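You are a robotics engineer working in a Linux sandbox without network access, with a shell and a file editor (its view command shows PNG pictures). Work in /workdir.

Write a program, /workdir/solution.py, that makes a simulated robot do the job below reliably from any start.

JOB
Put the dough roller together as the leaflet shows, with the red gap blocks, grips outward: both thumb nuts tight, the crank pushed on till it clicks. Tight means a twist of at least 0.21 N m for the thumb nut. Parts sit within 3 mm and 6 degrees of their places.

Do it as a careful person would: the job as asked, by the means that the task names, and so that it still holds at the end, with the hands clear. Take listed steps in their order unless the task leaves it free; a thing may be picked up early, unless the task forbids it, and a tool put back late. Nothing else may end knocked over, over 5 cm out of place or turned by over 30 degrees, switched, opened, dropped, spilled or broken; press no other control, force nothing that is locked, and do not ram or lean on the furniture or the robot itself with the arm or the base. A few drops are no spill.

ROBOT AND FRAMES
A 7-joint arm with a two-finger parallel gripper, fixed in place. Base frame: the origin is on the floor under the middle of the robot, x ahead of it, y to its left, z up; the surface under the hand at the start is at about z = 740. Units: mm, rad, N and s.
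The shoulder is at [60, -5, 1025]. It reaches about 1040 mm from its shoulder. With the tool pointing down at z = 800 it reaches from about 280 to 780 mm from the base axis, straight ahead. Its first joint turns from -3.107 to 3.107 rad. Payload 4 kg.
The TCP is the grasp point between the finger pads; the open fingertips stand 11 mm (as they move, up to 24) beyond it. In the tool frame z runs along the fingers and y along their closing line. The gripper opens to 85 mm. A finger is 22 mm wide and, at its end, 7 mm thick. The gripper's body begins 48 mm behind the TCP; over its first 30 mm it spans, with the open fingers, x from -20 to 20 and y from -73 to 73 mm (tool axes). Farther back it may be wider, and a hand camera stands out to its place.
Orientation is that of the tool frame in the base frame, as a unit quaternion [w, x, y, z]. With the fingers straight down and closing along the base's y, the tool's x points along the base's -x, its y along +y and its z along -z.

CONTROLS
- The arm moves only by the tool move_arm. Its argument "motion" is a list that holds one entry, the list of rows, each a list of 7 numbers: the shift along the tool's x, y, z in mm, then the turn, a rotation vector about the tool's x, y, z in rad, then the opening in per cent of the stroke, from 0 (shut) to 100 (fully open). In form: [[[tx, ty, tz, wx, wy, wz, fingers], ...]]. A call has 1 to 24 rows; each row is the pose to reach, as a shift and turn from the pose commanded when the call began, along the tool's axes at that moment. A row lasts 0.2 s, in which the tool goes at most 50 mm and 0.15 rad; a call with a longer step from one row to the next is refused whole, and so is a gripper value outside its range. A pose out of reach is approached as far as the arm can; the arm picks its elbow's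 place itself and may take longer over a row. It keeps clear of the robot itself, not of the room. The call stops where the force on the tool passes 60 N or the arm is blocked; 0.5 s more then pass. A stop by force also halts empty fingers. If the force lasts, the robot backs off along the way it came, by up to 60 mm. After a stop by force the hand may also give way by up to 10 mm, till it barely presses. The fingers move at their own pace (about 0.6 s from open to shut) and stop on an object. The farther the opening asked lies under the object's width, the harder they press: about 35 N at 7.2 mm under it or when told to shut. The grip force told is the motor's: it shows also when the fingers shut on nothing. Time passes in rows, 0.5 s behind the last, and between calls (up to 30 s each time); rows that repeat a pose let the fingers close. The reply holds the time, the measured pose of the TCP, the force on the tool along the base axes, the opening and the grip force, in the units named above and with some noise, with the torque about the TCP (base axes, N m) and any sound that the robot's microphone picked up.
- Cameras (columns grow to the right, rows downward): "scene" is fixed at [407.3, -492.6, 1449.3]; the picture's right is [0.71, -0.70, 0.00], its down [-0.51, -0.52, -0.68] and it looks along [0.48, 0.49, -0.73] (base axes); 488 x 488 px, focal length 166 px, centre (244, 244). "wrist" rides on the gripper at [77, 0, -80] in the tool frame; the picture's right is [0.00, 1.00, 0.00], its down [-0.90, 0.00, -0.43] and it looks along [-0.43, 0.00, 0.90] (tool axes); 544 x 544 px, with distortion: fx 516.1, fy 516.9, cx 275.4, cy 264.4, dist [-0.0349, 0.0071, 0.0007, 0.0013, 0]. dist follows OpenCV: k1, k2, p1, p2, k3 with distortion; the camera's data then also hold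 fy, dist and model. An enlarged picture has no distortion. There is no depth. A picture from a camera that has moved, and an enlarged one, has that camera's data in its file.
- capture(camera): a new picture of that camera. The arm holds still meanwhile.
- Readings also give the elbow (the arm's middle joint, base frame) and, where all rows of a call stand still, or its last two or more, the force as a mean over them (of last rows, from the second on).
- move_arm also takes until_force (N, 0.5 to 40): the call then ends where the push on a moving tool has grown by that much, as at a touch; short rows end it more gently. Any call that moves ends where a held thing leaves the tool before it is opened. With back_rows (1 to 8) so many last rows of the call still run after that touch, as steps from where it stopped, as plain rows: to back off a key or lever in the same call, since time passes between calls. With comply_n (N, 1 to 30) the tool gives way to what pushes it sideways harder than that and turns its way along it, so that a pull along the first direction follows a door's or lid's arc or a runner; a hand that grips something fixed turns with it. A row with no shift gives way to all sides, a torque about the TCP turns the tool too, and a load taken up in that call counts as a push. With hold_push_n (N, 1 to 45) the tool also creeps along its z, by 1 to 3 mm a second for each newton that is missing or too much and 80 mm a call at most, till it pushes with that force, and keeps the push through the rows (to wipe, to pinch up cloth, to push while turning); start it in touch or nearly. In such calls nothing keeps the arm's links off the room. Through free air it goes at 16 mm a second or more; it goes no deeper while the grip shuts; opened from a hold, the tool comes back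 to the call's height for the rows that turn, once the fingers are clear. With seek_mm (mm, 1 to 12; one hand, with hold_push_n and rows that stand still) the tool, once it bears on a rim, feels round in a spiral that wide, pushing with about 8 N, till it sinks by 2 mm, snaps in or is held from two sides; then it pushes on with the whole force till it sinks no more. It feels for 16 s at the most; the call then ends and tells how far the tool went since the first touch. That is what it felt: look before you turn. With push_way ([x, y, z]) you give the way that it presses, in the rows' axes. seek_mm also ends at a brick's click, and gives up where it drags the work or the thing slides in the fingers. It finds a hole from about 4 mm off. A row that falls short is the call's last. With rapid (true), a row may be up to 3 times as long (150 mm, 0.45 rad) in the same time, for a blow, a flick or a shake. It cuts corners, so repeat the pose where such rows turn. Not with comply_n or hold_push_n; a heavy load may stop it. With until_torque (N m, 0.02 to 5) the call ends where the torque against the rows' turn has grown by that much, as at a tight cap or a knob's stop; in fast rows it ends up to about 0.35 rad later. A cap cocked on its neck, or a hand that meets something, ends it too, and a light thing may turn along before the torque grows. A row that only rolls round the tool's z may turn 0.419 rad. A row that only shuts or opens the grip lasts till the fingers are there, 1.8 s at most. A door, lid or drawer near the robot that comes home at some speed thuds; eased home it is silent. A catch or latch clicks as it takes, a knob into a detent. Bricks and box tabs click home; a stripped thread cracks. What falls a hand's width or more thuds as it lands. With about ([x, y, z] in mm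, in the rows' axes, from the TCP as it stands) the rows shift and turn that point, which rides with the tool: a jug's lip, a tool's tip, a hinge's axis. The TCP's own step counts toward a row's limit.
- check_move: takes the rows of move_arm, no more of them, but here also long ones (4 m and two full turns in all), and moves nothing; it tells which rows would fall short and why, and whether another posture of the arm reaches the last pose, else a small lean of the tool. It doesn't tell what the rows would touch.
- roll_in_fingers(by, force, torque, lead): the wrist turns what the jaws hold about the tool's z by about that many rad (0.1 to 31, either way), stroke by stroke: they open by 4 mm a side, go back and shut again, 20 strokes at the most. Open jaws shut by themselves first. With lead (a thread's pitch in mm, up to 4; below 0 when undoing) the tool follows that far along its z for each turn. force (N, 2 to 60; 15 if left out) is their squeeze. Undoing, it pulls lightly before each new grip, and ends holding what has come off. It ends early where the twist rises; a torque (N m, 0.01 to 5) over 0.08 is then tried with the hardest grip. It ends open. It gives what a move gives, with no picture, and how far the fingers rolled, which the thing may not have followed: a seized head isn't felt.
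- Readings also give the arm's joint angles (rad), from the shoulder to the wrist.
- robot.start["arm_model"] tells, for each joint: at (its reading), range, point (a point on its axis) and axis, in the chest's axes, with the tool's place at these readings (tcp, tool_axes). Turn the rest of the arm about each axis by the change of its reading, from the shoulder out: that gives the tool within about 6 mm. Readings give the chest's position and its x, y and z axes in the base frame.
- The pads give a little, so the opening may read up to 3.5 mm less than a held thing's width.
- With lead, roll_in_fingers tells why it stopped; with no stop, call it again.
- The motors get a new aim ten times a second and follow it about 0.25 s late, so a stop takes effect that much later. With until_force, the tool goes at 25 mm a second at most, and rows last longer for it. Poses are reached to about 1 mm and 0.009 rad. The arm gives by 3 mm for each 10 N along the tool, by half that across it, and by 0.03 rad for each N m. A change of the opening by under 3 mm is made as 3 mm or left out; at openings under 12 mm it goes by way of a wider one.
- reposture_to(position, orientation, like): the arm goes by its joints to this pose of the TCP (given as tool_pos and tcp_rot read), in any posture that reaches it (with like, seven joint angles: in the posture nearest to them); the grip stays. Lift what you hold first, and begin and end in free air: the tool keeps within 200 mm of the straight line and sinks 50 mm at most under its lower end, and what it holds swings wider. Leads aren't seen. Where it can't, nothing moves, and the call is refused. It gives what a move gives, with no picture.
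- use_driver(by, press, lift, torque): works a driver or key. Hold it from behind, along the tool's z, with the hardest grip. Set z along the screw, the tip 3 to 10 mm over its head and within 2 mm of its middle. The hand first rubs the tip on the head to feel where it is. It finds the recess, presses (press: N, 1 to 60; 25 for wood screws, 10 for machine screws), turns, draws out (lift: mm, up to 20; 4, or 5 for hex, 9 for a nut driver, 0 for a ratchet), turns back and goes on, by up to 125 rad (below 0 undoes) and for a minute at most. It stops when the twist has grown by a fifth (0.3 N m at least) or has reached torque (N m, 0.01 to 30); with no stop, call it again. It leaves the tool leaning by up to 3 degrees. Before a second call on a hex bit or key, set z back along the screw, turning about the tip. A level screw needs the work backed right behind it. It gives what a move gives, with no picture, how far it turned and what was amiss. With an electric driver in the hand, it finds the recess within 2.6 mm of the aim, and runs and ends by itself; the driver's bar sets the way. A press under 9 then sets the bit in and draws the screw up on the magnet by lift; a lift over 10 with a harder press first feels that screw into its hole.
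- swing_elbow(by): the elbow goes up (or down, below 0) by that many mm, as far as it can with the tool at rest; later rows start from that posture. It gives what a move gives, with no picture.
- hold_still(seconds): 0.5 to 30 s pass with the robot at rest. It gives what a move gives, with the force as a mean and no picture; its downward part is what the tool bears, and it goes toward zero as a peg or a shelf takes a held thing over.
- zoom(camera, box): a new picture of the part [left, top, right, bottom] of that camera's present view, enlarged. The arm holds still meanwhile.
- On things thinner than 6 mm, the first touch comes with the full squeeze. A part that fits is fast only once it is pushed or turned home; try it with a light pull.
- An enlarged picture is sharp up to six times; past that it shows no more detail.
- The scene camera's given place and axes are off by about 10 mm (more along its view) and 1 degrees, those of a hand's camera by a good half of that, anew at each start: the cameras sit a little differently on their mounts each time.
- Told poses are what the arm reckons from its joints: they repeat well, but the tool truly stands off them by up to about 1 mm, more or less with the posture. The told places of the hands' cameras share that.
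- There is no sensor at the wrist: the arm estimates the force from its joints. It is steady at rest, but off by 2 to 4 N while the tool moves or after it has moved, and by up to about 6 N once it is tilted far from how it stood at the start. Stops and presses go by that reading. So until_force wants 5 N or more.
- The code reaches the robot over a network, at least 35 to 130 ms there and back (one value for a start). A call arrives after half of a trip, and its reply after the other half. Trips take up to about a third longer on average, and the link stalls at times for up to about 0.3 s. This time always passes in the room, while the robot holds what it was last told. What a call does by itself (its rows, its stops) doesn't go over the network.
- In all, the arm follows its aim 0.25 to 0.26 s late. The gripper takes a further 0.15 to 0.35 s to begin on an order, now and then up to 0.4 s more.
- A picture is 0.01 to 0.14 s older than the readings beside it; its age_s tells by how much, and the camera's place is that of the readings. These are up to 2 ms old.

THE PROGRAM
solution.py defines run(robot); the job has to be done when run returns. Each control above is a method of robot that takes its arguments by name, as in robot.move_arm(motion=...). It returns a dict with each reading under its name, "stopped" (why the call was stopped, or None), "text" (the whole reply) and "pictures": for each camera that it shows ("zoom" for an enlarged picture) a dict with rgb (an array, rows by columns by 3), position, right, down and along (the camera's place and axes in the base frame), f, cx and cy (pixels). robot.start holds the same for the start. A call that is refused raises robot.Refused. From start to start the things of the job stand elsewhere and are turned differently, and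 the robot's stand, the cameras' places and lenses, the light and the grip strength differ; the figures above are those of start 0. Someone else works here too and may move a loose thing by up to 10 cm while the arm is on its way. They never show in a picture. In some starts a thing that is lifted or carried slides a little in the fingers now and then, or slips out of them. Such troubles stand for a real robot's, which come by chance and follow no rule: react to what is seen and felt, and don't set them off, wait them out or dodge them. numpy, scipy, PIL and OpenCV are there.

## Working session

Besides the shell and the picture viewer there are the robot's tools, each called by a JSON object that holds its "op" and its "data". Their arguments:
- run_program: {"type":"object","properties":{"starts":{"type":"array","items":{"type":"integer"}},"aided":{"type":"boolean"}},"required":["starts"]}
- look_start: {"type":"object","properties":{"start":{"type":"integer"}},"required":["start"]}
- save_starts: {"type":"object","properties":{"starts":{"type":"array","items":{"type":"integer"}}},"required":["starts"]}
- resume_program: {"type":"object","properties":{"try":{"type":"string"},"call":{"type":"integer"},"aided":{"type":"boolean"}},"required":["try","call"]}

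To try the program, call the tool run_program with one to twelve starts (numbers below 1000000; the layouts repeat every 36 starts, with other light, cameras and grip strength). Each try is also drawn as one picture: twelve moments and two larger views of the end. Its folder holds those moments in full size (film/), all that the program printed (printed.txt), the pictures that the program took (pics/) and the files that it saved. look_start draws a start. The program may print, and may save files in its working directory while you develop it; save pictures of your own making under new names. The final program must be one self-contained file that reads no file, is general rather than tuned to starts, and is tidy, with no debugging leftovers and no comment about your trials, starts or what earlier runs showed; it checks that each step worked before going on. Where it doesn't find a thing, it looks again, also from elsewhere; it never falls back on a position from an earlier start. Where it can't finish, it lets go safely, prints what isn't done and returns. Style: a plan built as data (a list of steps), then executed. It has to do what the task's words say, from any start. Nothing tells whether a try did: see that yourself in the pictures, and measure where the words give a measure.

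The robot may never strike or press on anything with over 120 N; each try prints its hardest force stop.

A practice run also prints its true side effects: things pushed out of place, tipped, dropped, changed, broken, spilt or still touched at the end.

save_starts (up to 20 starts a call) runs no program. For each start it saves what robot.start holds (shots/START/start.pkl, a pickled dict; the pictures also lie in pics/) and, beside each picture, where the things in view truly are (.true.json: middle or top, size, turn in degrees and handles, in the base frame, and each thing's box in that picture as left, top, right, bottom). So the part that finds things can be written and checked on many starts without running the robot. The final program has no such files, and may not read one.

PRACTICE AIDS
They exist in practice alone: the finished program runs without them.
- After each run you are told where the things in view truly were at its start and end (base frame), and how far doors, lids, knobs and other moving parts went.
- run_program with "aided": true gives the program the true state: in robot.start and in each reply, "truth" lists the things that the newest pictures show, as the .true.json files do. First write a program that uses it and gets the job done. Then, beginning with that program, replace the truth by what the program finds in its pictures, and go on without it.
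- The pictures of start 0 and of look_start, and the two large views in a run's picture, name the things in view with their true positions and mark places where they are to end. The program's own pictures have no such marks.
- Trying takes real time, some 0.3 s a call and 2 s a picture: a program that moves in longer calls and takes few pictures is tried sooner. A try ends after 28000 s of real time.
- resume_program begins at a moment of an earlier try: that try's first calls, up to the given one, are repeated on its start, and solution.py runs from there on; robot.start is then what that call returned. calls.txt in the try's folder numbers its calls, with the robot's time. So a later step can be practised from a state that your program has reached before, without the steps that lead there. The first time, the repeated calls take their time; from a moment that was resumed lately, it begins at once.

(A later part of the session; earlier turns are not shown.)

```bash
cd /workdir; cat src/e_arm.py src/f_bench.py src/j_plan.py
```

```text
# ---------------------------------------------------------------- the arm

SHOULDER, UPPER_ARM, FOREARM, HAND_LENGTH = np.array([60, 0, 1025]), 421, 314.3, 309.5
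ARM_LENGTH, WRIST_BEND = 731, 114


class Trouble(Exception):
    """A step could not be done this time."""


def wrist_centre(tool):
    return tool[..., :3, 3] - HAND_LENGTH * tool[..., :3, 2] - SHOULDER


def reach_left(tool):
    """How much farther (mm) the arm could stretch or fold with the tool at this pose."""
    stretch = np.linalg.norm(wrist_centre(tool), axis=-1)
    return np.minimum(ARM_LENGTH - stretch, stretch - 290)


def forearm(tool):
    """The elbow, taken to stand straight up, and the wrist."""
    centre = wrist_centre(tool)
    stretch, out = np.linalg.norm(centre, axis=-1, keepdims=True), unit(centre)
    along = np.clip((stretch ** 2 + UPPER_ARM ** 2 - FOREARM ** 2) / (2 * stretch), -UPPER_ARM, UPPER_ARM)
    return SHOULDER + along * out + np.sqrt(UPPER_ARM ** 2 - along ** 2) * unit(Z - out[..., 2:] * out), SHOULDER + centre


def reachable(tool, spare=0):
    elbow, wrist = forearm(tool)
    return (reach_left(tool) > spare) & (angle(wrist - elbow, tool[..., :3, 2]) < WRIST_BEND)


def lean_of(tool):
    return angle(tool[..., :3, 2], -Z)


def roll_of(tool):
    """About the last joint's angle (degrees) with the elbow up: 0 has the camera on the far side."""
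    x, z = tool[..., :3, 0], tool[..., :3, 2]
    upright = x + (z - Z) * x[..., 2:] / np.maximum(1 - z[..., 2:], 1e-6)
    return (heading(upright) - heading(wrist_centre(tool)) + 180) % 360 - 180


def tool_at(at, pointing, roll):
    tool = shift(at) @ swing(-Z, pointing)
    way = heading(np.asarray(at) - HAND_LENGTH * unit(pointing) - SHOULDER)
    return tool @ turn(Z, way + roll + 180) @ DOWN


def within_reach(tool, spare=2):
    """The pose drawn toward the shoulder, level, till the arm reaches it."""
    centre = wrist_centre(tool)
    excess = np.linalg.norm(centre[:2]) - np.sqrt(max((ARM_LENGTH - spare) ** 2 - centre[2] ** 2, 0))
    return shift(-max(excess, 0) * unit(centre * (1, 1, 0))) @ tool


def between(A, B, mm, degrees):
    """Poses from A (left out) to B in even steps of at most that size."""
    distance, turned = gap(A, B)
    count = max(1, int(np.ceil(max(distance / mm, turned / degrees))))
    return [nudged(A, offset(A, B) * k / count) for k in range(1, count + 1)]


def dense(path, mm, degrees):
    return [T for A, B in zip(path, path[1:]) for T in between(A, B, mm, degrees)]


def sweep(start, start_roll, goal):
    """Poses some 25 mm or 10 degrees apart from start to goal, on which the last joint keeps off its ends."""
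    roll = roll_of(goal)
    if abs(roll) > 165 and roll * start_roll < 0:
        roll -= 360 * np.sign(roll)
    a, b = start[:3, 3], goal[:3, 3]
    count = int(max(abs(roll - start_roll) / 10, np.linalg.norm((b - a)[:2]) / 25, angle(start[:3, 2], goal[:3, 2]) / 10)) + 1
    return [tool_at(a + s * (b - a), (1 - s) * start[:3, 2] + s * goal[:3, 2], start_roll + s * (roll - start_roll))
            for s in np.linspace(0, 1, count + 1)]


def thinned(path, mm=1.5, degrees=1.5):
    """The path without the poses that lie on the line between those that are kept."""
    A, B = path[0], path[-1]
    whole, scale = offset(A, B), np.repeat([1 / mm, np.degrees(1) / degrees], 3)
    steps = np.array([offset(A, T) for T in path]) * scale
    shares = np.clip(steps @ (whole * scale) / max((whole * scale) @ (whole * scale), 1e-9), 0, 1)
    misses = np.linalg.norm(steps - np.outer(shares, whole * scale), axis=1)
    k = int(misses.argmax()) if misses.max() > 1 else len(path) // 2
    if len(path) < 3 or misses.max() <= 1 and gap(A, B)[1] < 90:
        return [A, B]
    return thinned(path[:k + 1], mm, degrees)[:-1] + thinned(path[k:], mm, degrees)


class Arm:
    """The robot's controls in terms of tool poses in the base frame. `aim` is the pose that rows count from."""

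    def __init__(self, robot):
        self.robot, self.asked, self.heard, self.bumps = robot, STROKE, [], []
        self.take(robot.start)

    def take(self, reply, aim=None):
        w, x, y, z = reply["tcp_rot"]
        self.tool = pose(Rotation.from_quat([x, y, z, w]).as_matrix(), reply["tool_pos"])
        self.opening, self.force = reply["gripper_width"], np.array(reply["wrist_force"])
        self.aim = self.tool if aim is None or reply["stopped"] or "commanded pose" in reply["text"] else aim
        self.heard += [line for line in reply["text"].splitlines() if line.startswith("heard")]
        self.reply = reply
        return reply

    @property
    def roll(self):
        roll = roll_of(self.tool)
        return roll + 360 * round((np.degrees(self.reply["joint angles"][6]) - roll) / 360)

    def rows(self, poses):
        rows, last = [], np.zeros(3)
        for T in poses:
            step = inv(self.aim) @ T
            short = rotvec(step)
            last = min(short, short - 2 * np.pi * unit(short), key=lambda w: np.linalg.norm(w - last))
            rows.append([*map(float, step[:3, 3]), *map(float, last), 100 * self.asked / STROKE])
        return [rows]

    def reaches(self, poses):
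        paths = (thinned([self.aim, *poses], size, size)[1:] for size in (1.5, 4, 8, 16, 32, 64))
        try:
            reply = self.robot.check_move(motion=self.rows(next(path for path in paths if len(path) <= 24)))
        except self.robot.Refused:
            return False
        return "fall short" not in reply["text"]

    def follow(self, poses, mm=45, degrees=8, **options):
        """Moves through the poses; tells whether the arm was stopped on the way."""
        steps = dense([self.aim, *poses], mm, degrees)
        for part in np.array_split(steps, -(-len(steps) // 20)):
            steps = dense([self.aim, part[0]], 48, 8.4) + list(part[1:])
            if self.take(self.robot.move_arm(motion=self.rows(steps), **options), part[-1])["stopped"]:
                return True
            if gap(self.tool, part[-1])[0] > 12:
                return True
        return False

    def go(self, *poses, mm=45):
        """Moves through free air. After a bump it notes the place and goes back a little the way it came."""
        path = [self.aim, *dense([self.aim, *poses], 15, 3)]
        if self.follow(poses, mm):
            why = (self.reply["stopped"] or "the arm fell short").split(";")[0]
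            if "held thing" not in why:
                self.bumps.append(self.tool)
                at = int(np.argmin([sum(gap(T, self.tool)) for T in path]))
                self.follow(path[max(at - 5, 0):max(at, 1)][::-1], 15)
            raise Trouble(why)
        self.aim = self.tool

    def grip(self, opening):
        self.asked = float(np.clip(opening, 0, STROKE))
        self.take(self.robot.move_arm(motion=self.rows([self.aim] * 2)), self.aim)


# ---------------------------------------------------------------- what stands on the table, and ways round it

class Thing:
    """A thing that has been seen. Once it is built in, `seat` is its pose in the frame's axes.

    `fast` tells that it is screwed tight or has clicked home; a nut has been `turned` by that many rad on its stud."""

    def __init__(self, kind, T):
        self.kind, self.name, self.shape = kind, kind.name, kind.shape
        self.pose, self.seat, self.fast, self.turned = T, None, False, 0

    @property
    def middle(self):
        return apply(self.pose, self.shape.middle)


class Bench:
    """`top` marks the grid's cells on the table; the hand keeps between its `ends` (in y), where walls may stand.

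    `missed` lists the poses of the tool at which a grasp has failed."""

    def __init__(self, scene_camera):
        self.things, self.top, self.ends, self.scene_camera = [], None, (-np.inf, np.inf), scene_camera
        self.missed = []

    def set_top(self, top):
        self.top, self.ends = top, (GRID[top][:, 1].min() - 20, GRID[top][:, 1].max() + 20)

    def named(self, name):
        return [thing for thing in self.things if thing.name == name]

    @property
    def frame(self):
        return self.named("frame")[0]

    def others(self, *skip):
        return [(thing.shape, thing.pose) for thing in self.things if thing not in skip]

    def lookalikes(self, thing):
        """The other things that could be taken for this one by their colour."""
        return [(other.shape, other.pose) for other in self.things
                if other is not thing and (other.shape is LEAFLET or other.kind.tint is thing.kind.tint)]

    def place_cradles(self):
        """The cradles are fixed on that board, and that end of it, where the steel roller lies at first."""
        guesses = [board.pose @ twin for board in self.named("board") for twin in spun(Z, 180)]
        if len(guesses) == 4 and self.named("cradles"):
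            cradles = self.named("cradles")[0]
            cradles.pose = min(guesses, key=lambda T: sum(gap(T, cradles.pose)))
        elif len(guesses) == 4 and self.named("steel roller"):
            middle = self.named("steel roller")[0].middle
            T = min(guesses, key=lambda T: np.linalg.norm(apply(T, STEEL_CRADLE) - middle))
            self.things.append(Thing(KINDS["cradles"], T))

    def move_frame(self, T):
        self.frame.pose = T
        for thing in self.things:
            if thing.seat is not None:
                thing.pose = T @ thing.seat

    def room(self, shape, T, skip=(), far=12):
        """How far a shape at this pose is from the table, its ends and the things on it, up to `far` mm."""
        _, y, z = apply(T, shape.corners).T
        least = min(far, z.min() - TABLE, y.min() - self.ends[0], self.ends[1] - y.max())
        for other, U in self.others(*skip):
            if least > 0:
                least = clearance(shape, T, other, U, least)
        return least

    def hand_room(self, tool, opening, skip=(), far=12):
        """The same for the hand and forearm; only the fingers may touch the things to skip."""
        links = np.linspace(*forearm(tool), 12)
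        least = min(self.room(WRIST, tool, (), far + 3) - 3, np.linalg.norm(links - self.scene_camera, axis=1).min() - 75)
        for leaflet in self.named("leaflet"):
            least = min(least, LEAFLET.distance(apply(inv(leaflet.pose), links)).min() - 55)
        return self.room(fingers(opening), tool, skip, least) if least > 0 else least

    def carry_room(self, tool, opening, load, far=12):
        """The same for the hand with its load, which is None or a thing and its pose in the tool's axes."""
        if load is None:
            return self.hand_room(tool, opening, (), far)
        thing, held = load
        kept, self.things = self.things, [other for other in self.things if other is not thing]
        least = self.room(thing.shape, tool @ held, (), self.hand_room(tool, opening, (), far))
        self.things = kept
        return least

    def clear(self, path, opening, load):
        """Whether the hand and its load keep clear along a path: by 9 mm, or less where its ends are tight."""
        ends = [(T[:3, 3], self.carry_room(T, opening, load) - 1) for T in (path[0], path[-1])]
        for T in dense(path, 14, 7):
            need = min(9, *(least + 0.04 * np.linalg.norm(T[:3, 3] - at) for at, least in ends))
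            if not reachable(T, -3) or self.carry_room(T, opening, load) < need:
                return False
        return True

    def hop(self, poses, floor, opening, load):
        """The poses, each at the least height over `floor` at which it and its neighbours are well clear."""
        def raised(T, z):
            return within_reach(shift(0, 0, z - T[2, 3]) @ T)

        heights = [next((z for z in np.arange(floor, 1260, 14) if self.carry_room(raised(T, z), opening, load, 16) > 15), 1260)
                   for T in poses]
        heights = np.array([max(heights[max(k - 1, 0):k + 2]) for k in range(len(poses))])
        heights = np.minimum(np.maximum.accumulate(heights), np.maximum.accumulate(heights[::-1])[::-1])
        return [raised(T, z) for T, z in zip(poses, heights)]

    def routes(self, start, roll, goal, opening, load=None):
        """Clear ways from one pose of the tool to another, low ones first; each is a list of legs."""
        if load is None:
            straight = [start, *sweep(start, roll, goal)[1:-1], goal]
            if self.clear(straight, opening, load):
                yield [straight[1:]]

        def backed(T, along, outward):
            centre = T[:3, 3] if load is None else apply(T @ load[1], load[0].shape.middle)
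            away = (centre - self.frame.middle) * (1, 1, 0) if outward else 0 * Z
            return shift(outward * unit(away) * (np.linalg.norm(away) < 170)) @ T @ shift(0, 0, -along) if T[2, 3] < 1000 else T

        lowest_end = min(start[2, 3], goal[2, 3])
        backs = [(0, 0), *[(0, 50)] * len(self.named("frame")), (90, 0), (180, 0)]
        for floor, back in itertools.product((lowest_end + 12, max(lowest_end + 60, 980)), backs):
            first, last = backed(start, *back), backed(goal, *back)
            over = self.hop(sweep(first, roll, last), floor, opening, load)
            if over[0][2, 3] < first[2, 3]:
                over[0] = first
            if over[-1][2, 3] < last[2, 3]:
                over[-1] = last
            legs = [[first], over[:1], over[1:], [last], [goal]]
            legs = [leg for leg, before in zip(legs, [[start]] + legs) if max(gap(before[-1], leg[-1])) > 0.5]
            if self.clear([start] + sum(legs, []), opening, load):
                yield legs


# ---------------------------------------------------------------- the plan

# seats: the part's right poses in the frame's axes; axis: its own axis whose lean tells whether it sits square;
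# it goes in against `way` by the skill `finish`, from `mouth` mm out, and its guides have it from `guided` mm on;
# early: how far before the seat it may be let go to slide home; lean: the most that the tool may lean;
# do: what carries the step out and checks it
Step = namedtuple("Step", "title part seats axis finish mouth guided way early lean do",
                  defaults=(Z, (0,), 80, Fitter.build_in))
ENDS = ((1, "crank side"), (-1, "other side"))
CRANK_SEATS = [shift(107.7, SLOT_Y, STEEL_Z) @ twin for twin in spun(X, 15)]
PLAN = [
    Step("steel roller into the slots", "steel roller", [shift(0, SLOT_Y, STEEL_Z)], X, Fitter.lower, 74, 30),
    *(Step(f"red gap block into its slot, grip outward, {end}", "red block",
           [shift(side * 81.6, SLOT_Y, BLOCK_Z) @ turn(Z, 90 - 90 * side)], unit([1, 0, 1]), Fitter.lower, 61, 44,
           early=(0, 10, 20, 30, 40), lean=52) for side, end in ENDS),
    Step("wooden roller into the slots", "wooden roller", [shift(0, SLOT_Y, WOOD_Z)], X, Fitter.lower, 34, 12),
    Step("bridge onto the studs", "bridge", [shift(0, SLOT_Y, CHEEK_TOP)], Z, Fitter.lower, 29, 11),
    *(Step(f"thumb nut tight on its stud, {end}", "thumb nut", [shift(side * CHEEK_X, SLOT_Y - side * STUD_Y, 130)], Z,
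           Fitter.screw_on, 21, 11, lean=7) for side, end in ENDS),
    Step("feed table into its sockets", "feed table", [shift(0, SOCKET_Y, 14)], Z, Fitter.lower, 23, 5),
    Step("crank pushed on till it clicks", "crank", CRANK_SEATS, X, Fitter.push_on, 23, 11, way=X),
    Step("crank's handle straight down", "crank", CRANK_SEATS, X, None, 1, 0, way=X, do=Fitter.hang_crank),
]


def run(robot):
    worker, left = Fitter(robot), list(PLAN)
    try:
        if not restore(worker, left):  # dev
            worker.take_stock()
        while left:
            keep(worker, left)  # dev
            left[0].do(worker, left[0])
            left.pop(0)
    except (Trouble, robot.Refused) as trouble:
        print(f"Stopped: {trouble}. Not done: {'; '.join(step.title for step in left)}.")
```

```bash
cd /workdir; cat src/h_scout.py; ls runs/024_start98 | head -40; cat dev/plan.py
```

```text
# ---------------------------------------------------------------- moving about and looking

STOCK = [("leaflet", 1), ("frame", 1), ("bridge", 1), ("board", 2), ("wooden roller", 1), ("steel roller", 1),
         ("red block", 2), ("blue block", 2), ("thumb nut", 2), ("crank", 1), ("feed table", 1)]
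SEEN = 0.36


class Scout:
    """Moves the arm through free air, and keeps the bench up to date from the hand camera."""

    def __init__(self, robot):
        self.robot, self.arm, self.bench = robot, Arm(robot), Bench(robot.start["pictures"]["scene"]["position"])
        self.camera = Camera(robot.start["pictures"]["wrist"], self.arm.tool)
        self.load, self.width, self.origin = None, 0, None

    def route(self, goal):
        def unbumped(legs):
            path = dense([arm.aim, *sum(legs, [])], 14, 7)
            return not any(max(gap(T, bump)) < 20 for bump in arm.bumps for T in path)

        arm = self.arm
        routes = filter(unbumped, self.bench.routes(arm.aim, arm.roll, goal, arm.opening, self.load))
        return next((legs for legs in itertools.islice(routes, 4) if not legs or arm.reaches(sum(legs, []))), None)

    def travel(self, goal):
        legs = self.route(goal)
        for leg in legs or ():
            self.arm.go(*thinned([self.arm.aim, *leg])[1:], mm=45 if self.load is None else 32)
        return legs is not None

    def look(self, point=None, radius=1e4):
        if self.load is not None:
            self.load[0].pose = self.arm.tool @ self.load[1]
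        window = self.camera.window(self.arm.tool, self.arm.tool[:3, 3] if point is None else point, radius)
        picture = self.robot.zoom(camera="wrist", box=window)["pictures"]["zoom"]
        return View(picture, self.camera, self.arm.tool, self.arm.opening)

    def survey(self, ahead=0):
        """Pictures of the whole table from above."""
        views, side = [], np.sign(self.arm.tool[1, 3] + 0.01)
        if self.bench.hand_room(self.arm.tool, self.arm.opening) < 9:
            self.arm.follow([within_reach(shift(0, 0, 30) @ self.arm.aim @ shift(0, 0, -50))], 10, until_force=9)
        for k, y in enumerate((265 * side, 0, -265 * side)):
            for x, z, lean in [(640, 1290, 10), (560, 1270, 40)][::-1 if k == 1 else 1]:
                for more in (0, 6, 12):
                    tool = turn(X, y / 36) @ turn(Y, -lean - more) @ turn(Z, 180) @ DOWN
                    if self.travel(shift((x + ahead - 5 * more, y, z) - (tool @ self.camera.on_tool)[:3, 3]) @ tool):
                        views.append(self.look())
                        break
        if not views:
            raise Trouble("the arm can't get over the table")
        return views

    def viewpoints(self, point, distance, eyes, target):
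        """Poses of the tool that aim the camera at the point from other sides than `eyes`, the handiest first."""
        out, options = unit((point - SHOULDER) * (1, 1, 0)), []
        marks = apply(target.pose, target.shape.core)
        for lean, roll in itertools.product((0, 12, 24, 36), range(-150, 151, 30)):
            tool = tool_at(point, out * np.sin(np.radians(lean)) - Z * np.cos(np.radians(lean)), roll)
            camera = tool @ self.camera.on_tool @ self.camera.mount
            eye = point - distance * camera[:3, 2]
            tool = shift(eye - camera[:3, 3]) @ tool
            if (14 < angle(eye - point, Z) < 50 and all(angle(eye - point, e - point) > 30 for e in eyes)
                    and reachable(tool, 4)):
                hidden = np.any([shape.hides(apply(inv(T), eye), apply(inv(T), marks), -0.5)
                                 for shape, T in self.bench.others(target)] or [marks[:, 0] * 0], axis=0).mean()
                options.append((lean + 0.15 * abs(roll - self.arm.roll) + 0.1 * abs(roll) + 150 * hidden, tool))
        tools = (tool for _, tool in sorted(options, key=lambda option: option[0]))
        return (tool for tool in tools if self.bench.hand_room(tool, self.arm.opening, far=20) > 18)

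    def views_of(self, thing, count=2, distance=270, radius=None, eyes=()):
        views = []
        for _ in range(count):
            tools = self.viewpoints(thing.middle, distance, [*eyes, *(view.eye for view in views)], thing)
            if any(map(self.travel, itertools.islice(tools, 8))):
                views.append(self.look(thing.middle, radius or thing.shape.radius + 28))
        return views or ([] if eyes else self.survey())

    def stock_up(self, views, stock=STOCK, lost=None):
        """Finds in views of the whole table those things of the stock that aren't known; tells whether all are now."""
        bench = self.bench
        for name, count in stock:
            while len(bench.named(name)) < count:
                score, T = find(views, KINDS[name], bench.others(lost), bench.top)
                note("stock", name, score, T)  # dev
                if score < SEEN:
                    break
                if name == "board":
                    T = fit(views, BOARD_SHAPE, level(T), bench.others(lost), prior=level_prior(level(T), 0.2, 0.05))
                bench.things.append(Thing(KINDS[name], T))
        bench.place_cradles()
        return all(len(bench.named(name)) == count for name, count in stock)

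    def take_stock(self):
        """Surveys the table, calibrates the camera on the fingers and the frame, and finds all things."""
        bench, views, spare = self.bench, self.survey(), [-70, 50]
        find_pads(views[::2])
        self.camera.table[:] = np.median(np.concatenate([view.tones[~view.covered()] for view in views]), 0)
        bench.set_top(table_top(views))
        while not self.stock_up(views, STOCK[:2]) and spare:
            views += self.survey(spare.pop())
        if not bench.named("frame"):
            raise Trouble("the frame was not found")
        close = self.views_of(bench.frame, 4, 370, 160)
        bench.frame.pose = calibrate(self.camera.mount, views, close, FRAME, level(bench.frame.pose))
        note("calibrated", offset(np.eye(4), self.camera.mount), agreement(close, FRAME, bench.frame.pose))  # dev
        while not self.stock_up(views) and spare:
            views += self.survey(spare.pop())

    def review(self, lost):
        """After a thing has moved: surveys the table, and finds anew what else isn't seen in its place. Gives the views."""
        def stands(thing):
            fixed = thing is lost or thing.seat is not None or thing.name in ("leaflet", "frame", "cradles")
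            return fixed or thing.name != "board" and merit(views, thing.kind, thing.pose, bench.others(thing, lost)) > 0.42

        bench, views = self.bench, self.survey()
        if agreement(views, FRAME, bench.frame.pose, bench.others(bench.frame)) < 0.3:
            self.follow_frame()
        bench.things = [thing for thing in bench.things if stands(thing)]
        self.stock_up(views, lost=lost)
        return views

    def find_again(self, thing):
        """Looks for a thing that isn't where it was: all over the table, and from closer where it was."""
        def weighed(score, T):
            far = T is None or np.linalg.norm(apply(T, kind.shape.middle) - thing.middle) > 170
            return score * (0.85 if far else 1), T

        bench, kind, best = self.bench, thing.kind, (0, None)
        close = self.views_of(thing, 3, 400, 1e4)
        wide = self.review(thing)
        others, top = bench.others(thing), bench.top & (np.linalg.norm(GRID, axis=2) < 900)
        for looks in (lambda: close, lambda: wide, lambda: self.survey(-70)):
            views = looks()
            best = best_of([best, weighed(*find(views, kind, others, top))])
            note("find again", thing.name, *best)  # dev
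            if best[0] < kind.sure + 0.1:
                score, T = find_askew(views, kind, others, bench.lookalikes(thing), top)
                best = best_of([best, weighed(0.85 * score, T)])
                note("find askew", thing.name, *best)  # dev
            if best[0] >= kind.sure - 0.08:
                break
        if best[0] < SEEN / 2:
            raise Trouble(f"the {thing.name} was not found")
        thing.pose = best[1]

    def inspect(self, thing):
        """Measures a loose part from close by: as it lay or usually lies, else at any slant."""
        bench, kind = self.bench, thing.kind
        for attempt in range(3):
            views, others, before = self.views_of(thing), bench.others(thing), thing.pose
            foot = lowest(kind.shape, before)
            searches = [([*kind.rests, (before[2, :3], foot)], 22)]
            searches += [(lying(kind.askew, [z]), max(0.4 * kind.shape.radius, 14)) for z in (TABLE, BOARD, max(foot, BOARD + 12))]
            score, T = best_of((locate(views, kind, rests, thing.middle, span, others, bench.lookalikes(thing))
                                for rests, span in searches), kind.sure + 0.08)
            note("inspect", thing.name, score, T)  # dev
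            if score > kind.sure - 0.04 * attempt:
                if kind.shape is STEEL:
                    T = max((T @ twin for twin in spun(Z, 180)), key=lambda U: agreement(views, SPLINE, U, others))
                thing.pose = fit(views, kind.shape, T, others, (2, 1.2, 0.8, 0.6))
                show(views, [(kind.shape, thing.pose)], others)  # dev
                moves = apply(thing.pose, [0 * Z, kind.shape.middle]) - apply(before, [0 * Z, kind.shape.middle])
                if attempt == 0 and np.linalg.norm(moves[:, :2], axis=1).min() > 14:
                    self.review(thing)
                return
            self.find_again(thing)
        raise Trouble(f"the {thing.name} could not be made out")

    def measure_frame(self, views):
        """Fits the frame to the views; tells whether they bear it out."""
        frame = self.bench.frame
        others = self.bench.others(frame)
        T = fit(views, FRAME, frame.pose, others, prior=near(frame.pose, (6, 6, 1), (0.15, 0.15, 3)))
        score = agreement(views, FRAME, T, others)
        note("frame", score, offset(frame.pose, T))  # dev
        if score > 0.33:
            self.bench.move_frame(T)
        return score > 0.33

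    def follow_frame(self):
        """Finds the frame anew after it has been moved."""
        frame = self.bench.frame
        loose = [(thing.shape, thing.pose) for thing in self.bench.things if thing.seat is None and thing is not frame]
        score, T = find(self.views_of(frame, 2, 450, 1e4), frame.kind._replace(tint=None), loose, self.bench.top)
        note("follow frame", score, T)  # dev
        if score < 0.3:
            raise Trouble("the frame was not found")
        self.bench.move_frame(level(T))
        self.measure_frame(self.views_of(frame, 2, 370, 160))


def level(T):
    """The pose set flat on the table."""
    return shift(*T[:2, 3], TABLE) @ turn(Z, heading(T[:3, 0]))
calls.txt
film
film.png
hand.pkl
log.txt
ov0035.jpg
ov0038.jpg
ov0045.jpg
ov0056.jpg
ov0064.jpg
ov0067.jpg
ov0070.jpg
ov0073.jpg
ov0079.jpg
ov0089.jpg
ov0096.jpg
ov0099.jpg
ov0105.jpg
ov0116.jpg
ov0124.jpg
ov0131.jpg
ov0138.jpg
ov0141.jpg
ov0152.jpg
ov0162.jpg
ov0170.jpg
ov0173.jpg
ov0176.jpg
ov0183.jpg
ov0189.jpg
ov0199.jpg
ov0207.jpg
ov0218.jpg
ov0221.jpg
ov0224.jpg
ov0428.jpg
ov0438.jpg
ov0446.jpg
ov0461.jpg
ov0464.jpg
import sys; sys.path.insert(0,'/workdir/dev')
from data import *
G=src(); globals().update(G)
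def bench_of(f):
    s=pickle.load(open(f,'rb')); b=Bench([0,0,3000])
    b.set_top(np.unpackbits(s['top'])[:GRID[...,0].size].reshape(GRID.shape[:2])>0)
    for n,T,seat in [(n.replace("bosses","cradles"),T,q) for n,T,q in s["things"]]:
        t=Thing(KINDS[n],T); t.seat=seat; b.things.append(t)
    return b
def worker(b):
    w=Fitter.__new__(Fitter); w.bench=b; w.load=None; return w
```

```bash
cd /workdir; grep -n "" runs/024_start98/replies.txt | sed -n '1,3p' | cut -c1-400; awk '$1>=920 && $1<=945' runs/024_start98/replies.txt | cut -c1-330 | head -40
```

```text
1:1 check_move {} every row is in reach
2:2 move_arm {} time_s: 3.2 | tool_pos: [521.8, 279.2, 1122.4] | tcp_rot: [0.007, 0.708, 0.704, 0.053] | wrist_force: [-0.3, 0.0, 1.3] | moment: [-0.12, -0.04, -0.13] | gripper_width: 85.1 | finger_force: 0.1 | joint angles: [0.548, 0.48, 0.024, 0.99, -0.024, 1.567, 1.038] | elbow: [229.0, 96.1, 1398.0] | joints allow a turn about the tool's z of: [4.538, -2.269] | chest position: [-0.1, 0.2, 1024
3:3 move_arm {} time_s: 6.5 | tool_pos: [579.7, 276.7, 1198.7] | tcp_rot: [-0.064, 0.994, -0.006, 0.085] | wrist_force: [0.6, -1.7, 1.3] | moment: [0.31, 0.13, 0.11] | gripper_width: 85.1 | finger_force: 0.0 | joint angles: [0.572, 0.599, 0.33, 0.56, -0.258, 1.792, -0.412] | elbow: [264.1, 125.2, 1371.0] | joints allow a turn about the tool's z of: [2.793, -3.665] | chest position: [-0.1, 0.2, 102
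920 check_move {} would fall short: row 1, 2 (row 1: joint 7 at its end (1 is at the shoulder); short by 23.0 mm and 0.332 rad; another posture of the arm reaches the last pose)
921 check_move {} would fall short: row 2, 3, 4 (row 2: joint 7 at its end (1 is at the shoulder); short by 11.0 mm and 0.279 rad; another posture of the arm reaches the last pose)
922 check_move {} would fall short: row 2, 3, 4 (row 2: joint 7 at its end (1 is at the shoulder); short by 11.0 mm and 0.279 rad; another posture of the arm reaches the last pose)
923 check_move {} would fall short: row 3, 4, 5 (row 3: joint 7 at its end (1 is at the shoulder); short by 35.0 mm and 0.82 rad; another posture of the arm reaches the last pose)
924 check_move {} every row is in reach
925 check_move {} every row is in reach
926 check_move {} would fall short: row 8, 9, 10, 11 (row 8: joint 6, 7 at its end (1 is at the shoulder); short by 47.0 mm and 0.262 rad; another posture of the arm reaches the last pose)
927 check_move {} would fall short: row 8, 9, 10, 11, 12, 13 (row 8: joint 6, 7 at its end (1 is at the shoulder); short by 163.0 mm and 0.873 rad; another posture of the arm reaches the last pose)
928 check_move {} would fall short: row 9, 10, 11, 12 (row 9: joint 6, 7 at its end (1 is at the shoulder); short by 47.0 mm and 0.262 rad; another posture of the arm reaches the last pose)
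929 check_move {} would fall short: row 1, 2 (row 1: joint 7 at its end (1 is at the shoulder); short by 18.0 mm and 0.262 rad; another posture of the arm reaches the last pose)
930 check_move {} would fall short: row 2, 3 (row 2: joint 7 at its end (1 is at the shoulder); short by 37.0 mm and 1.03 rad; another posture of the arm reaches the last pose)
931 check_move {} would fall short: row 2, 3 (row 2: joint 7 at its end (1 is at the shoulder); short by 37.0 mm and 1.03 rad; another posture of the arm reaches the last pose)
932 check_move {} would fall short: row 3, 4, 5 (row 3: joint 7 at its end (1 is at the shoulder); short by 32.0 mm and 0.855 rad; another posture of the arm reaches the last pose)
933 check_move {} every row is in reach
934 check_move {} every row is in reach
935 check_move {} would fall short: row 9, 10, 11, 12 (row 9: joint 6, 7 at its end (1 is at the shoulder); short by 51.0 mm and 0.279 rad; another posture of the arm reaches the last pose)
936 check_move {} would fall short: row 9, 10, 11, 12, 13, 14 (row 9: joint 7 at its end (1 is at the shoulder); short by 18.0 mm and 0.087 rad; another posture of the arm reaches the last pose)
937 check_move {} would fall short: row 9, 10, 11, 12, 13 (row 9: joint 7 at its end (1 is at the shoulder); short by 55.0 mm and 0.297 rad; another posture of the arm reaches the last pose)
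938 check_move {} would fall short: row 1, 2 (row 1: joint 7 at its end (1 is at the shoulder); short by 15.0 mm and 0.227 rad; another posture of the arm reaches the last pose)
939 check_move {} would fall short: row 2, 3, 4 (row 2: joint 7 at its end (1 is at the shoulder); short by 15.0 mm and 0.384 rad; another posture of the arm reaches the last pose)
940 check_move {} would fall short: row 2, 3, 4 (row 2: joint 7 at its end (1 is at the shoulder); short by 15.0 mm and 0.384 rad; another posture of the arm reaches the last pose)
941 check_move {} would fall short: row 3, 4, 5, 6 (row 3: joint 7 at its end (1 is at the shoulder); short by 7.0 mm and 0.122 rad; another posture of the arm reaches the last pose)
942 check_move {} every row is in reach
943 check_move {} every row is in reach
944 check_move {} would fall short: row 10, 11, 12, 13, 14, 15 (row 10: joint 7 at its end (1 is at the shoulder); short by 36.0 mm and 0.209 rad; another posture of the arm reaches the last pose)
945 check_move {} would fall short: row 2, 3, 4 (row 2: joint 7 at its end (1 is at the shoulder); short by 13.0 mm and 0.175 rad; another posture of the arm reaches the last pose)
```

```bash
cd /workdir; awk '$1>=850 && $1<=1000' runs/024_start98/replies.txt | grep -v check_move | sed -E 's/wrist_force.*joint angles/ja/; s/\| chest.*//' | cut -c1-260 | head -40; ls runs/024_start98/state*; awk '$1>=853 && $1<=896' runs/024_start98/replies.txt | cut -c1-200; cat dev/hooks.py | head -120
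```

```text
851 move_arm {} time_s: 978.7 | tool_pos: [648.5, 300.7, 938.9] | tcp_rot: [0.007, 0.88, 0.462, 0.106] | ja: [0.026, 1.141, -1.429, 1.049, -1.885, -1.496, 3.044] | elbow: [440.1, -0.8, 1204.9] | joints allow a turn about the tool's z of: [6.283, 0.0] 
852 zoom {'camera': 'wrist', 'box': [132.53662058740227, 125.98775291680303, 409.8839713188719, 403.3351036482726]} 
898 move_arm {} time_s: 993.1 | tool_pos: [633.8, 287.9, 832.0] | tcp_rot: [-0.011, 0.708, -0.706, 0.009] | ja: [0.105, 1.187, -1.077, 0.993, -2.147, -1.388, 0.62] | elbow: [447.1, 32.0, 1188.0] | joints allow a turn about the tool's z of: [4.014, -2.443] 
899 zoom {'camera': 'wrist', 'box': [4.835755332287533, 53.07485837631515, 423.5243708340311, 471.76347387805873]} 
900 move_arm {} time_s: 994.5 | tool_pos: [635.3, 287.5, 833.1] | tcp_rot: [-0.008, 0.708, -0.706, 0.012] | ja: [0.112, 1.187, -1.072, 0.983, -2.143, -1.396, 0.623] | elbow: [446.0, 35.1, 1188.1] | joints allow a turn about the tool's z of: [4.014, -2.443] 
901 move_arm {} time_s: 995.4 | tool_pos: [635.3, 287.5, 833.0] | tcp_rot: [-0.008, 0.708, -0.706, 0.012] | ja: [0.112, 1.187, -1.072, 0.983, -2.143, -1.396, 0.623] | elbow: [446.0, 35.1, 1188.1] | joints allow a turn about the tool's z of: [4.014, -2.443] 
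902 move_arm {'until_force': 9} time_s: 998.4 | tool_pos: [636.5, 287.7, 776.8] | tcp_rot: [0.009, -0.705, 0.709, -0.012] | ja: [0.11, 1.257, -1.037, 1.021, -2.105, -1.306, 0.586] | elbow: [456.9, 34.8, 1160.1] | joints allow a turn about the tool's z of: [4.0
903 move_arm {} time_s: 999.9 | tool_pos: [636.6, 287.6, 777.1] | tcp_rot: [0.009, -0.705, 0.709, -0.012] | ja: [0.11, 1.257, -1.037, 1.021, -2.105, -1.304, 0.588] | elbow: [456.9, 34.8, 1160.1] | joints allow a turn about the tool's z of: [4.014, -2.443] 
904 move_arm {'until_force': 22} time_s: 1001.3 | tool_pos: [636.8, 287.6, 797.8] | tcp_rot: [0.009, -0.705, 0.709, -0.012] | ja: [0.112, 1.23, -1.049, 1.005, -2.121, -1.339, 0.6] | elbow: [453.0, 35.0, 1170.1] | joints allow a turn about the tool's z of: [4.0
906 move_arm {} time_s: 1002.1 | tool_pos: [636.2, 287.3, 809.1] | tcp_rot: [0.008, -0.705, 0.709, -0.012] | ja: [0.112, 1.216, -1.054, 0.998, -2.131, -1.358, 0.606] | elbow: [451.0, 35.1, 1176.0] | joints allow a turn about the tool's z of: [4.014, -2.443] 
907 move_arm {} time_s: 1003.5 | tool_pos: [564.9, 275.8, 810.7] | tcp_rot: [0.0, 0.865, -0.501, 0.0] | ja: [0.012, 1.166, -1.15, 1.3, -2.089, -1.311, 0.934] | elbow: [444.8, -4.1, 1195.9] | joints allow a turn about the tool's z of: [4.538, -2.094] 
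908 move_arm {} time_s: 1004.4 | tool_pos: [563.3, 275.9, 799.1] | tcp_rot: [0.002, 0.865, -0.502, -0.001] | ja: [0.014, 1.18, -1.138, 1.312, -2.08, -1.293, 0.923] | elbow: [446.9, -3.9, 1190.1] | joints allow a turn about the tool's z of: [4.538, -2.094] 
909 zoom {'camera': 'wrist', 'box': [0.0, 0.0, 544.0, 544.0]} 
910 move_arm {'until_force': 7} time_s: 1006.9 | tool_pos: [564.0, 276.4, 777.3] | tcp_rot: [-0.005, 0.868, -0.497, 0.004] | ja: [0.012, 1.204, -1.117, 1.34, -2.047, -1.241, 0.911] | elbow: [451.0, -4.0, 1181.0] | joints allow a turn about the tool's z of: [4.
911 move_arm {} time_s: 1008.2 | tool_pos: [564.2, 276.4, 777.3] | tcp_rot: [-0.005, 0.868, -0.497, 0.004] | ja: [0.012, 1.204, -1.117, 1.34, -2.047, -1.241, 0.913] | elbow: [451.0, -4.0, 1181.0] | joints allow a turn about the tool's z of: [4.538, -2.269] 
912 move_arm {} time_s: 1009.6 | tool_pos: [564.4, 276.2, 833.0] | tcp_rot: [-0.005, 0.868, -0.497, 0.004] | ja: [0.007, 1.127, -1.161, 1.302, -2.114, -1.326, 0.951] | elbow: [437.9, -6.1, 1211.1] | joints allow a turn about the tool's z of: [4.538, -2.094] 
913 move_arm {} time_s: 1011.1 | tool_pos: [564.0, 276.0, 832.6] | tcp_rot: [-0.005, 0.868, -0.497, 0.004] | ja: [0.007, 1.127, -1.161, 1.304, -2.114, -1.326, 0.949] | elbow: [437.9, -5.9, 1210.0] | joints allow a turn about the tool's z of: [4.538, -2.094] 
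915 move_arm {} time_s: 1012.4 | tool_pos: [601.9, 244.8, 934.9] | tcp_rot: [0.001, 0.86, -0.51, -0.003] | ja: [-0.002, 1.04, -1.204, 1.04, -2.21, -1.564, 1.138] | elbow: [420.0, -10.0, 1243.0] | joints allow a turn about the tool's z of: [4.538, -1.92] 
916 zoom {'camera': 'wrist', 'box': [135.34387105172706, 125.41816664678211, 411.7219749645528, 401.79627055960793]} 
918 move_arm {} time_s: 1015.7 | tool_pos: [620.1, 302.1, 933.2] | tcp_rot: [-0.002, 0.97, 0.244, 0.002] | ja: [0.147, 1.164, -1.358, 0.824, -2.011, -1.693, 2.681] | elbow: [441.1, 45.8, 1197.0] | joints allow a turn about the tool's z of: [6.109, -0.349] 
919 zoom {'camera': 'wrist', 'box': [137.87966529419845, 127.68373328275874, 415.8568319735003, 405.66089996206057]} 
996 move_arm {} time_s: 1037.0 | tool_pos: [565.7, 276.2, 834.1] | tcp_rot: [0.006, 0.867, -0.499, 0.006] | ja: [0.028, 1.127, -1.147, 1.271, -2.122, -1.353, 0.96] | elbow: [438.0, 1.2, 1210.0] | joints allow a turn about the tool's z of: [4.538, -2.094] 
997 zoom {'camera': 'wrist', 'box': [9.48958726437391, 60.130147245190244, 424.0962057636476, 474.736765744464]} 
998 move_arm {} time_s: 1038.6 | tool_pos: [564.7, 277.5, 833.7] | tcp_rot: [0.0, 0.87, -0.493, 0.007] | ja: [0.021, 1.124, -1.15, 1.292, -2.115, -1.335, 0.96] | elbow: [437.0, -1.0, 1211.9] | joints allow a turn about the tool's z of: [4.538, -2.094] 
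999 move_arm {} time_s: 1039.5 | tool_pos: [564.7, 277.5, 833.7] | tcp_rot: [0.0, 0.87, -0.493, 0.007] | ja: [0.021, 1.124, -1.15, 1.292, -2.115, -1.335, 0.96] | elbow: [437.0, -1.0, 1211.9] | joints allow a turn about the tool's z of: [4.538, -2.094] 
1000 move_arm {'until_force': 9} time_s: 1042.3 | tool_pos: [565.5, 275.8, 778.3] | tcp_rot: [0.003, 0.868, -0.497, 0.003] | ja: [0.023, 1.208, -1.117, 1.318, -2.053, -1.264, 0.923] | elbow: [451.0, 0.1, 1178.9] | joints allow a turn about the tool's z of: [4.
runs/024_start98/state0032.pkl
runs/024_start98/state0067.pkl
runs/024_start98/state0131.pkl
runs/024_start98/state0173.pkl
runs/024_start98/state0218.pkl
runs/024_start98/state0461.pkl
runs/024_start98/state0635.pkl
runs/024_start98/state0713.pkl
runs/024_start98/state0838.pkl
853 check_move {} would fall short: row 1 (row 1: joint 7 at its end (1 is at the shoulder); short by 96.0 mm and 0.576 rad; another posture of the arm reaches the last pose)
854 check_move {} would fall short: row 1, 2, 3 (row 1: joint 7 at its end (1 is at the shoulder); short by 35.0 mm and 0.07 rad; another posture of the arm reaches the last pose)
855 check_move {} would fall short: row 1, 2, 3 (row 1: joint 7 at its end (1 is at the shoulder); short by 35.0 mm and 0.07 rad; another posture of the arm reaches the last pose)
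856 check_move {} would fall short: row 2, 3, 4, 5 (row 2: joint 7 at its end (1 is at the shoulder); short by 4.0 mm and 0.017 rad; another posture of the arm reaches the last pose)
857 check_move {} every row is in reach
858 check_move {} every row is in reach
859 check_move {} would fall short: row 8, 9, 10, 11, 12 (row 8: joint 7 at its end (1 is at the shoulder); short by 14.0 mm and 0.105 rad; another posture of the arm reaches the last pose)
860 check_move {} would fall short: row 11, 12, 13, 14, 15 (row 11: joint 7 at its end (1 is at the shoulder); short by 153.0 mm and 0.995 rad; another posture of the arm reaches the last pose)
861 check_move {} would fall short: row 9, 10, 11, 12, 13 (row 9: joint 7 at its end (1 is at the shoulder); short by 15.0 mm and 0.105 rad; another posture of the arm reaches the last pose)
862 check_move {} would fall short: row 1 (row 1: joint 7 at its end (1 is at the shoulder); short by 100.0 mm and 0.646 rad; another posture of the arm reaches the last pose)
863 check_move {} would fall short: row 1, 2, 3 (row 1: joint 7 at its end (1 is at the shoulder); short by 61.0 mm and 0.157 rad; another posture of the arm reaches the last pose)
864 check_move {} would fall short: row 1, 2, 3 (row 1: joint 7 at its end (1 is at the shoulder); short by 61.0 mm and 0.157 rad; another posture of the arm reaches the last pose)
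865 check_move {} would fall short: row 2, 3, 4, 5 (row 2: joint 7 at its end (1 is at the shoulder); short by 114.0 mm and 0.157 rad; another posture of the arm reaches the last pose)
866 check_move {} every row is in reach
867 check_move {} every row is in reach
868 check_move {} would fall short: row 11, 12, 13, 14, 15 (row 11: joint 7 at its end (1 is at the shoulder); short by 24.0 mm and 0.157 rad; another posture of the arm reaches the last pose)
869 check_move {} would fall short: row 12, 13, 14, 15, 16 (row 12: joint 7 at its end (1 is at the shoulder); short by 160.0 mm and 1.03 rad; another posture of the arm reaches the last pose)
870 check_move {} would fall short: row 12, 13, 14, 15, 16, 17 (row 12: joint 7 at its end (1 is at the shoulder); short by 25.0 mm and 0.157 rad; another posture of the arm reaches the last pose)
871 check_move {} would fall short: row 1 (row 1: joint 7 at its end (1 is at the shoulder); short by 96.0 mm and 0.576 rad; another posture of the arm reaches the last pose)
872 check_move {} would fall short: row 1, 2, 3 (row 1: joint 7 at its end (1 is at the shoulder); short by 23.0 mm and 0.052 rad; another posture of the arm reaches the last pose)
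873 check_move {} would fall short: row 1, 2, 3 (row 1: joint 7 at its end (1 is at the shoulder); short by 23.0 mm and 0.052 rad; another posture of the arm reaches the last pose)
874 check_move {} would fall short: row 2, 3, 4, 5 (row 2: joint 7 at its end (1 is at the shoulder); short by 4.0 mm and 0.017 rad; another posture of the arm reaches the last pose)
875 check_move {} every row is in reach
876 check_move {} every row is in reach
877 check_move {} would fall short: row 9, 10, 11, 12, 13 (row 9: joint 7 at its end (1 is at the shoulder); short by 17.0 mm and 0.105 rad; another posture of the arm reaches the last pose)
878 check_move {} would fall short: row 10, 11, 12, 13, 14, 15 (row 10: joint 7 at its end (1 is at the shoulder); short by 4.0 mm and 0.017 rad; another posture of the arm reaches the last pose)
879 check_move {} would fall short: row 10, 11, 12, 13, 14 (row 10: joint 7 at its end (1 is at the shoulder); short by 17.0 mm and 0.105 rad; another posture of the arm reaches the last pose)
880 check_move {} would fall short: row 1 (row 1: joint 7 at its end (1 is at the shoulder); short by 102.0 mm and 0.646 rad; another posture of the arm reaches the last pose)
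881 check_move {} would fall short: row 1, 2, 3 (row 1: joint 7 at its end (1 is at the shoulder); short by 61.0 mm and 0.157 rad; another posture of the arm reaches the last pose)
882 check_move {} would fall short: row 1, 2, 3 (row 1: joint 7 at its end (1 is at the shoulder); short by 61.0 mm and 0.157 rad; another posture of the arm reaches the last pose)
883 check_move {} would fall short: row 2, 3, 4, 5 (row 2: joint 7 at its end (1 is at the shoulder); short by 114.0 mm and 0.157 rad; another posture of the arm reaches the last pose)
884 check_move {} every row is in reach
885 check_move {} every row is in reach
886 check_move {} would fall short: row 10, 11, 12, 13, 14 (row 10: joint 7 at its end (1 is at the shoulder); short by 25.0 mm and 0.157 rad; another posture of the arm reaches the last pose)
887 check_move {} would fall short: row 12, 13, 14, 15, 16 (row 12: joint 7 at its end (1 is at the shoulder); short by 171.0 mm and 1.03 rad; another posture of the arm reaches the last pose)
888 check_move {} would fall short: row 11, 12, 13, 14, 15, 16 (row 11: joint 7 at its end (1 is at the shoulder); short by 28.0 mm and 0.157 rad; another posture of the arm reaches the last pose)
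889 check_move {} every row is in reach
890 check_move {} every row is in reach
891 check_move {} would fall short: row 7, 8 (row 7: joint 7 at its end (1 is at the shoulder); short by 62.0 mm and 0.908 rad; another posture of the arm reaches the last pose)
892 check_move {} would fall short: row 7, 8 (row 7: joint 7 at its end (1 is at the shoulder); short by 62.0 mm and 0.908 rad; another posture of the arm reaches the last pose)
893 check_move {} would fall short: row 8, 9, 10 (row 8: joint 7 at its end (1 is at the shoulder); short by 49.0 mm and 0.716 rad; another posture of the arm reaches the last pose)
894 check_move {} every row is in reach
895 check_move {} every row is in reach
896 check_move {} every row is in reach


# ---- dev hooks
import pickle as _pickle, time as _time, traceback as _tb
_LOG=[]; _IMS=[]; _VIEWS=[]; _N=[0,0.0]
np.set_printoptions(precision=2,suppress=True,linewidth=250)
def _f(a):
    if isinstance(a,np.ndarray) and a.shape==(4,4): return f'<{a[0,3]:.1f} {a[1,3]:.1f} {a[2,3]:.1f} yaw{heading(a[:3,0]):.0f} tilt{angle(a[:3,2],Z):.0f}>'
    if isinstance(a,np.ndarray) and a.shape==(6,): return '['+' '.join(f'{v:.1f}' for v in a[:3])+' | '+' '.join(f'{v:.1f}' for v in np.degrees(a[3:]))+']'
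    if isinstance(a,np.ndarray): return '['+' '.join(f'{v:.1f}' for v in a.ravel())+']'
    if isinstance(a,float): return f'{a:.2f}'
    return str(a)
def note(*a):
    _LOG.append(f'{_N[0]:4d} {_N[1]:5.0f}s c{_time.process_time():.0f} '+' '.join(_f(x) for x in a))
def show(views,things,others=()):
    for v in views:
        im=np.ascontiguousarray(v.rgb).copy()
        for k,(shape,T) in enumerate(things):
            m=Match(v,shape,T,[o for o in others if o[0] is not shape or np.abs(o[1]-T).max()>8],1)
            for p in m.pixels: cv2.circle(im,tuple(np.round(p*8).astype(int)),7,(255,0,255) if k==0 else (255,255,0),-1,cv2.LINE_AA,3)
        cv2.imwrite(f'ov{v.call:04d}.jpg',im[:,:,::-1])
def keep(w,left):
    note('STEP',left[0].title, w.bench.ends if len(left)==len(PLAN) else '')
    _pickle.dump(dict(left=len(left),top=np.packbits(w.bench.top),mount=w.camera.mount,table=w.camera.table,cam=(w.camera.on_tool,w.camera.f,w.camera.centre,w.camera.size),things=[(t.name,t.pose,t.seat) for t in w.bench.things]),open(f'state{_N[0]:04d}.pkl','wb'))
def restore(w,left):
    if not _STATE: return False
    import base64; s=_pickle.loads(base64.b64decode(_STATE))
    del left[:len(left)-s['left']]
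    w.bench.set_top(np.unpackbits(s['top'])[:GRID[...,0].size].reshape(GRID.shape[:2])>0)
    w.camera.mount[:]=s['mount']; w.camera.table[:]=s['table']; w.camera.on_tool,w.camera.f,w.camera.centre,w.camera.size=s['cam']
    for n,T,seat in [(n.replace("bosses","cradles"),T,q) for n,T,q in s["things"]]:
        t=Thing(KINDS[n],T); t.seat=seat; t.fast=seat is not None and n in('crank','thumb nut'); w.bench.things.append(t)
    w.arm.asked=w.arm.opening
    return True
_look=Scout.look
def _look2(self,*a,**k):
    v=_look(self,*a,**k); v.call=_N[0]
    return v
Scout.look=_look2
_vinit=View.__init__
def _vinit2(self,picture,camera,tool,opening):
    _vinit(self,picture,camera,tool,opening)
    _VIEWS.append(dict(call=_N[0],pic={**picture,'rgb':cv2.imencode('.png',np.ascontiguousarray(picture['rgb']))[1]},tool=tool,opening=opening))
View.__init__=_vinit2
class _Spy:
    def __init__(s,r):
        s._r=r; s.start=r.start; s.Refused=r.Refused; s.calls=[]; s.truth=None
        if _STATE:
            s.start=dict(r.start); s.start.setdefault('pictures',{})
            if 'tool_pos' not in s.start: s.start=r.hold_still(seconds=0.5)
            s.start={**s.start,'pictures':{'wrist':dict(right=X,down=Y,along=Z,position=X,f=1,cx=1,cy=1,rgb=[0]),'scene':dict(position=[0,0,3000])}}
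    def __getattr__(s,n):
        f=getattr(s._r,n)
        def g(**k):
            try: r=f(**k)
            except s.Refused as e:
                note('REFUSED',n,e); raise
            _N[0]+=1; _N[1]=r.get('time_s',_N[1]); s.truth=r.get('truth')
            s.calls.append(f"{_N[0]} {n} { {a:b for a,b in k.items() if a!='motion'} } {r['text'] if n!='zoom' else ''}".replace('\n',' | '))
            if 'heard' in r['text']: note('SOUND',[l for l in r['text'].split('\n') if 'heard' in l])
            return r
        return g
_run=run
def run(robot):
    spy=_Spy(robot)
    try: _run(spy)
    except Exception:
        note('CRASH',_tb.format_exc()); print(_tb.format_exc()[-600:])
    finally:
        open('log.txt','w').write('\n'.join(_LOG)+'\n'); open('replies.txt','w').write('\n'.join(spy.calls)+'\n'); _pickle.dump(_VIEWS,open('views.pkl','wb'))
_HAND=[]
_ml=Carrier.measure_load
def _ml2(self,view):
    before=self.load[1].copy(); truth=getattr(self.robot,'truth',None)
    _ml(self,view)
    th=self.load[0]; e=dict(call=view.call,name=th.name,before=before,after=self.load[1].copy(),others=[(t.name,t.pose.copy()) for t in self.bench.things if t is not th],truth=truth)
    if truth:
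        c=min(truth['things'] if isinstance(truth,dict) else truth,key=lambda t:np.linalg.norm(np.array(t.get('centre',[0,0,0]))-th.middle))
        note('   truth',c['name'],'err',(np.array(c['centre'])-th.middle)@view.tool[:3,:3],'nominal',(np.array(c['centre'])-apply(view.tool@before,th.shape.middle))@view.tool[:3,:3],'tilt',c.get('tilt'),angle(th.pose[:3,2],Z))
        s=self.robot.start['pictures']['scene']; l=apply(inv(told_pose(s)),th.middle); p=s['f']*l[:2]/l[2]+[s['cx'],s['cy']]
        z=self.robot.zoom(camera='scene',box=[*(p-40),*(p+40)])['pictures']['zoom']; e['scene']={**z,'rgb':cv2.imencode('.png',np.ascontiguousarray(z['rgb']))[1]}
    _HAND.append(e); _pickle.dump(_HAND,open('hand.pkl','wb'))
Carrier.measure_load=_ml2
```

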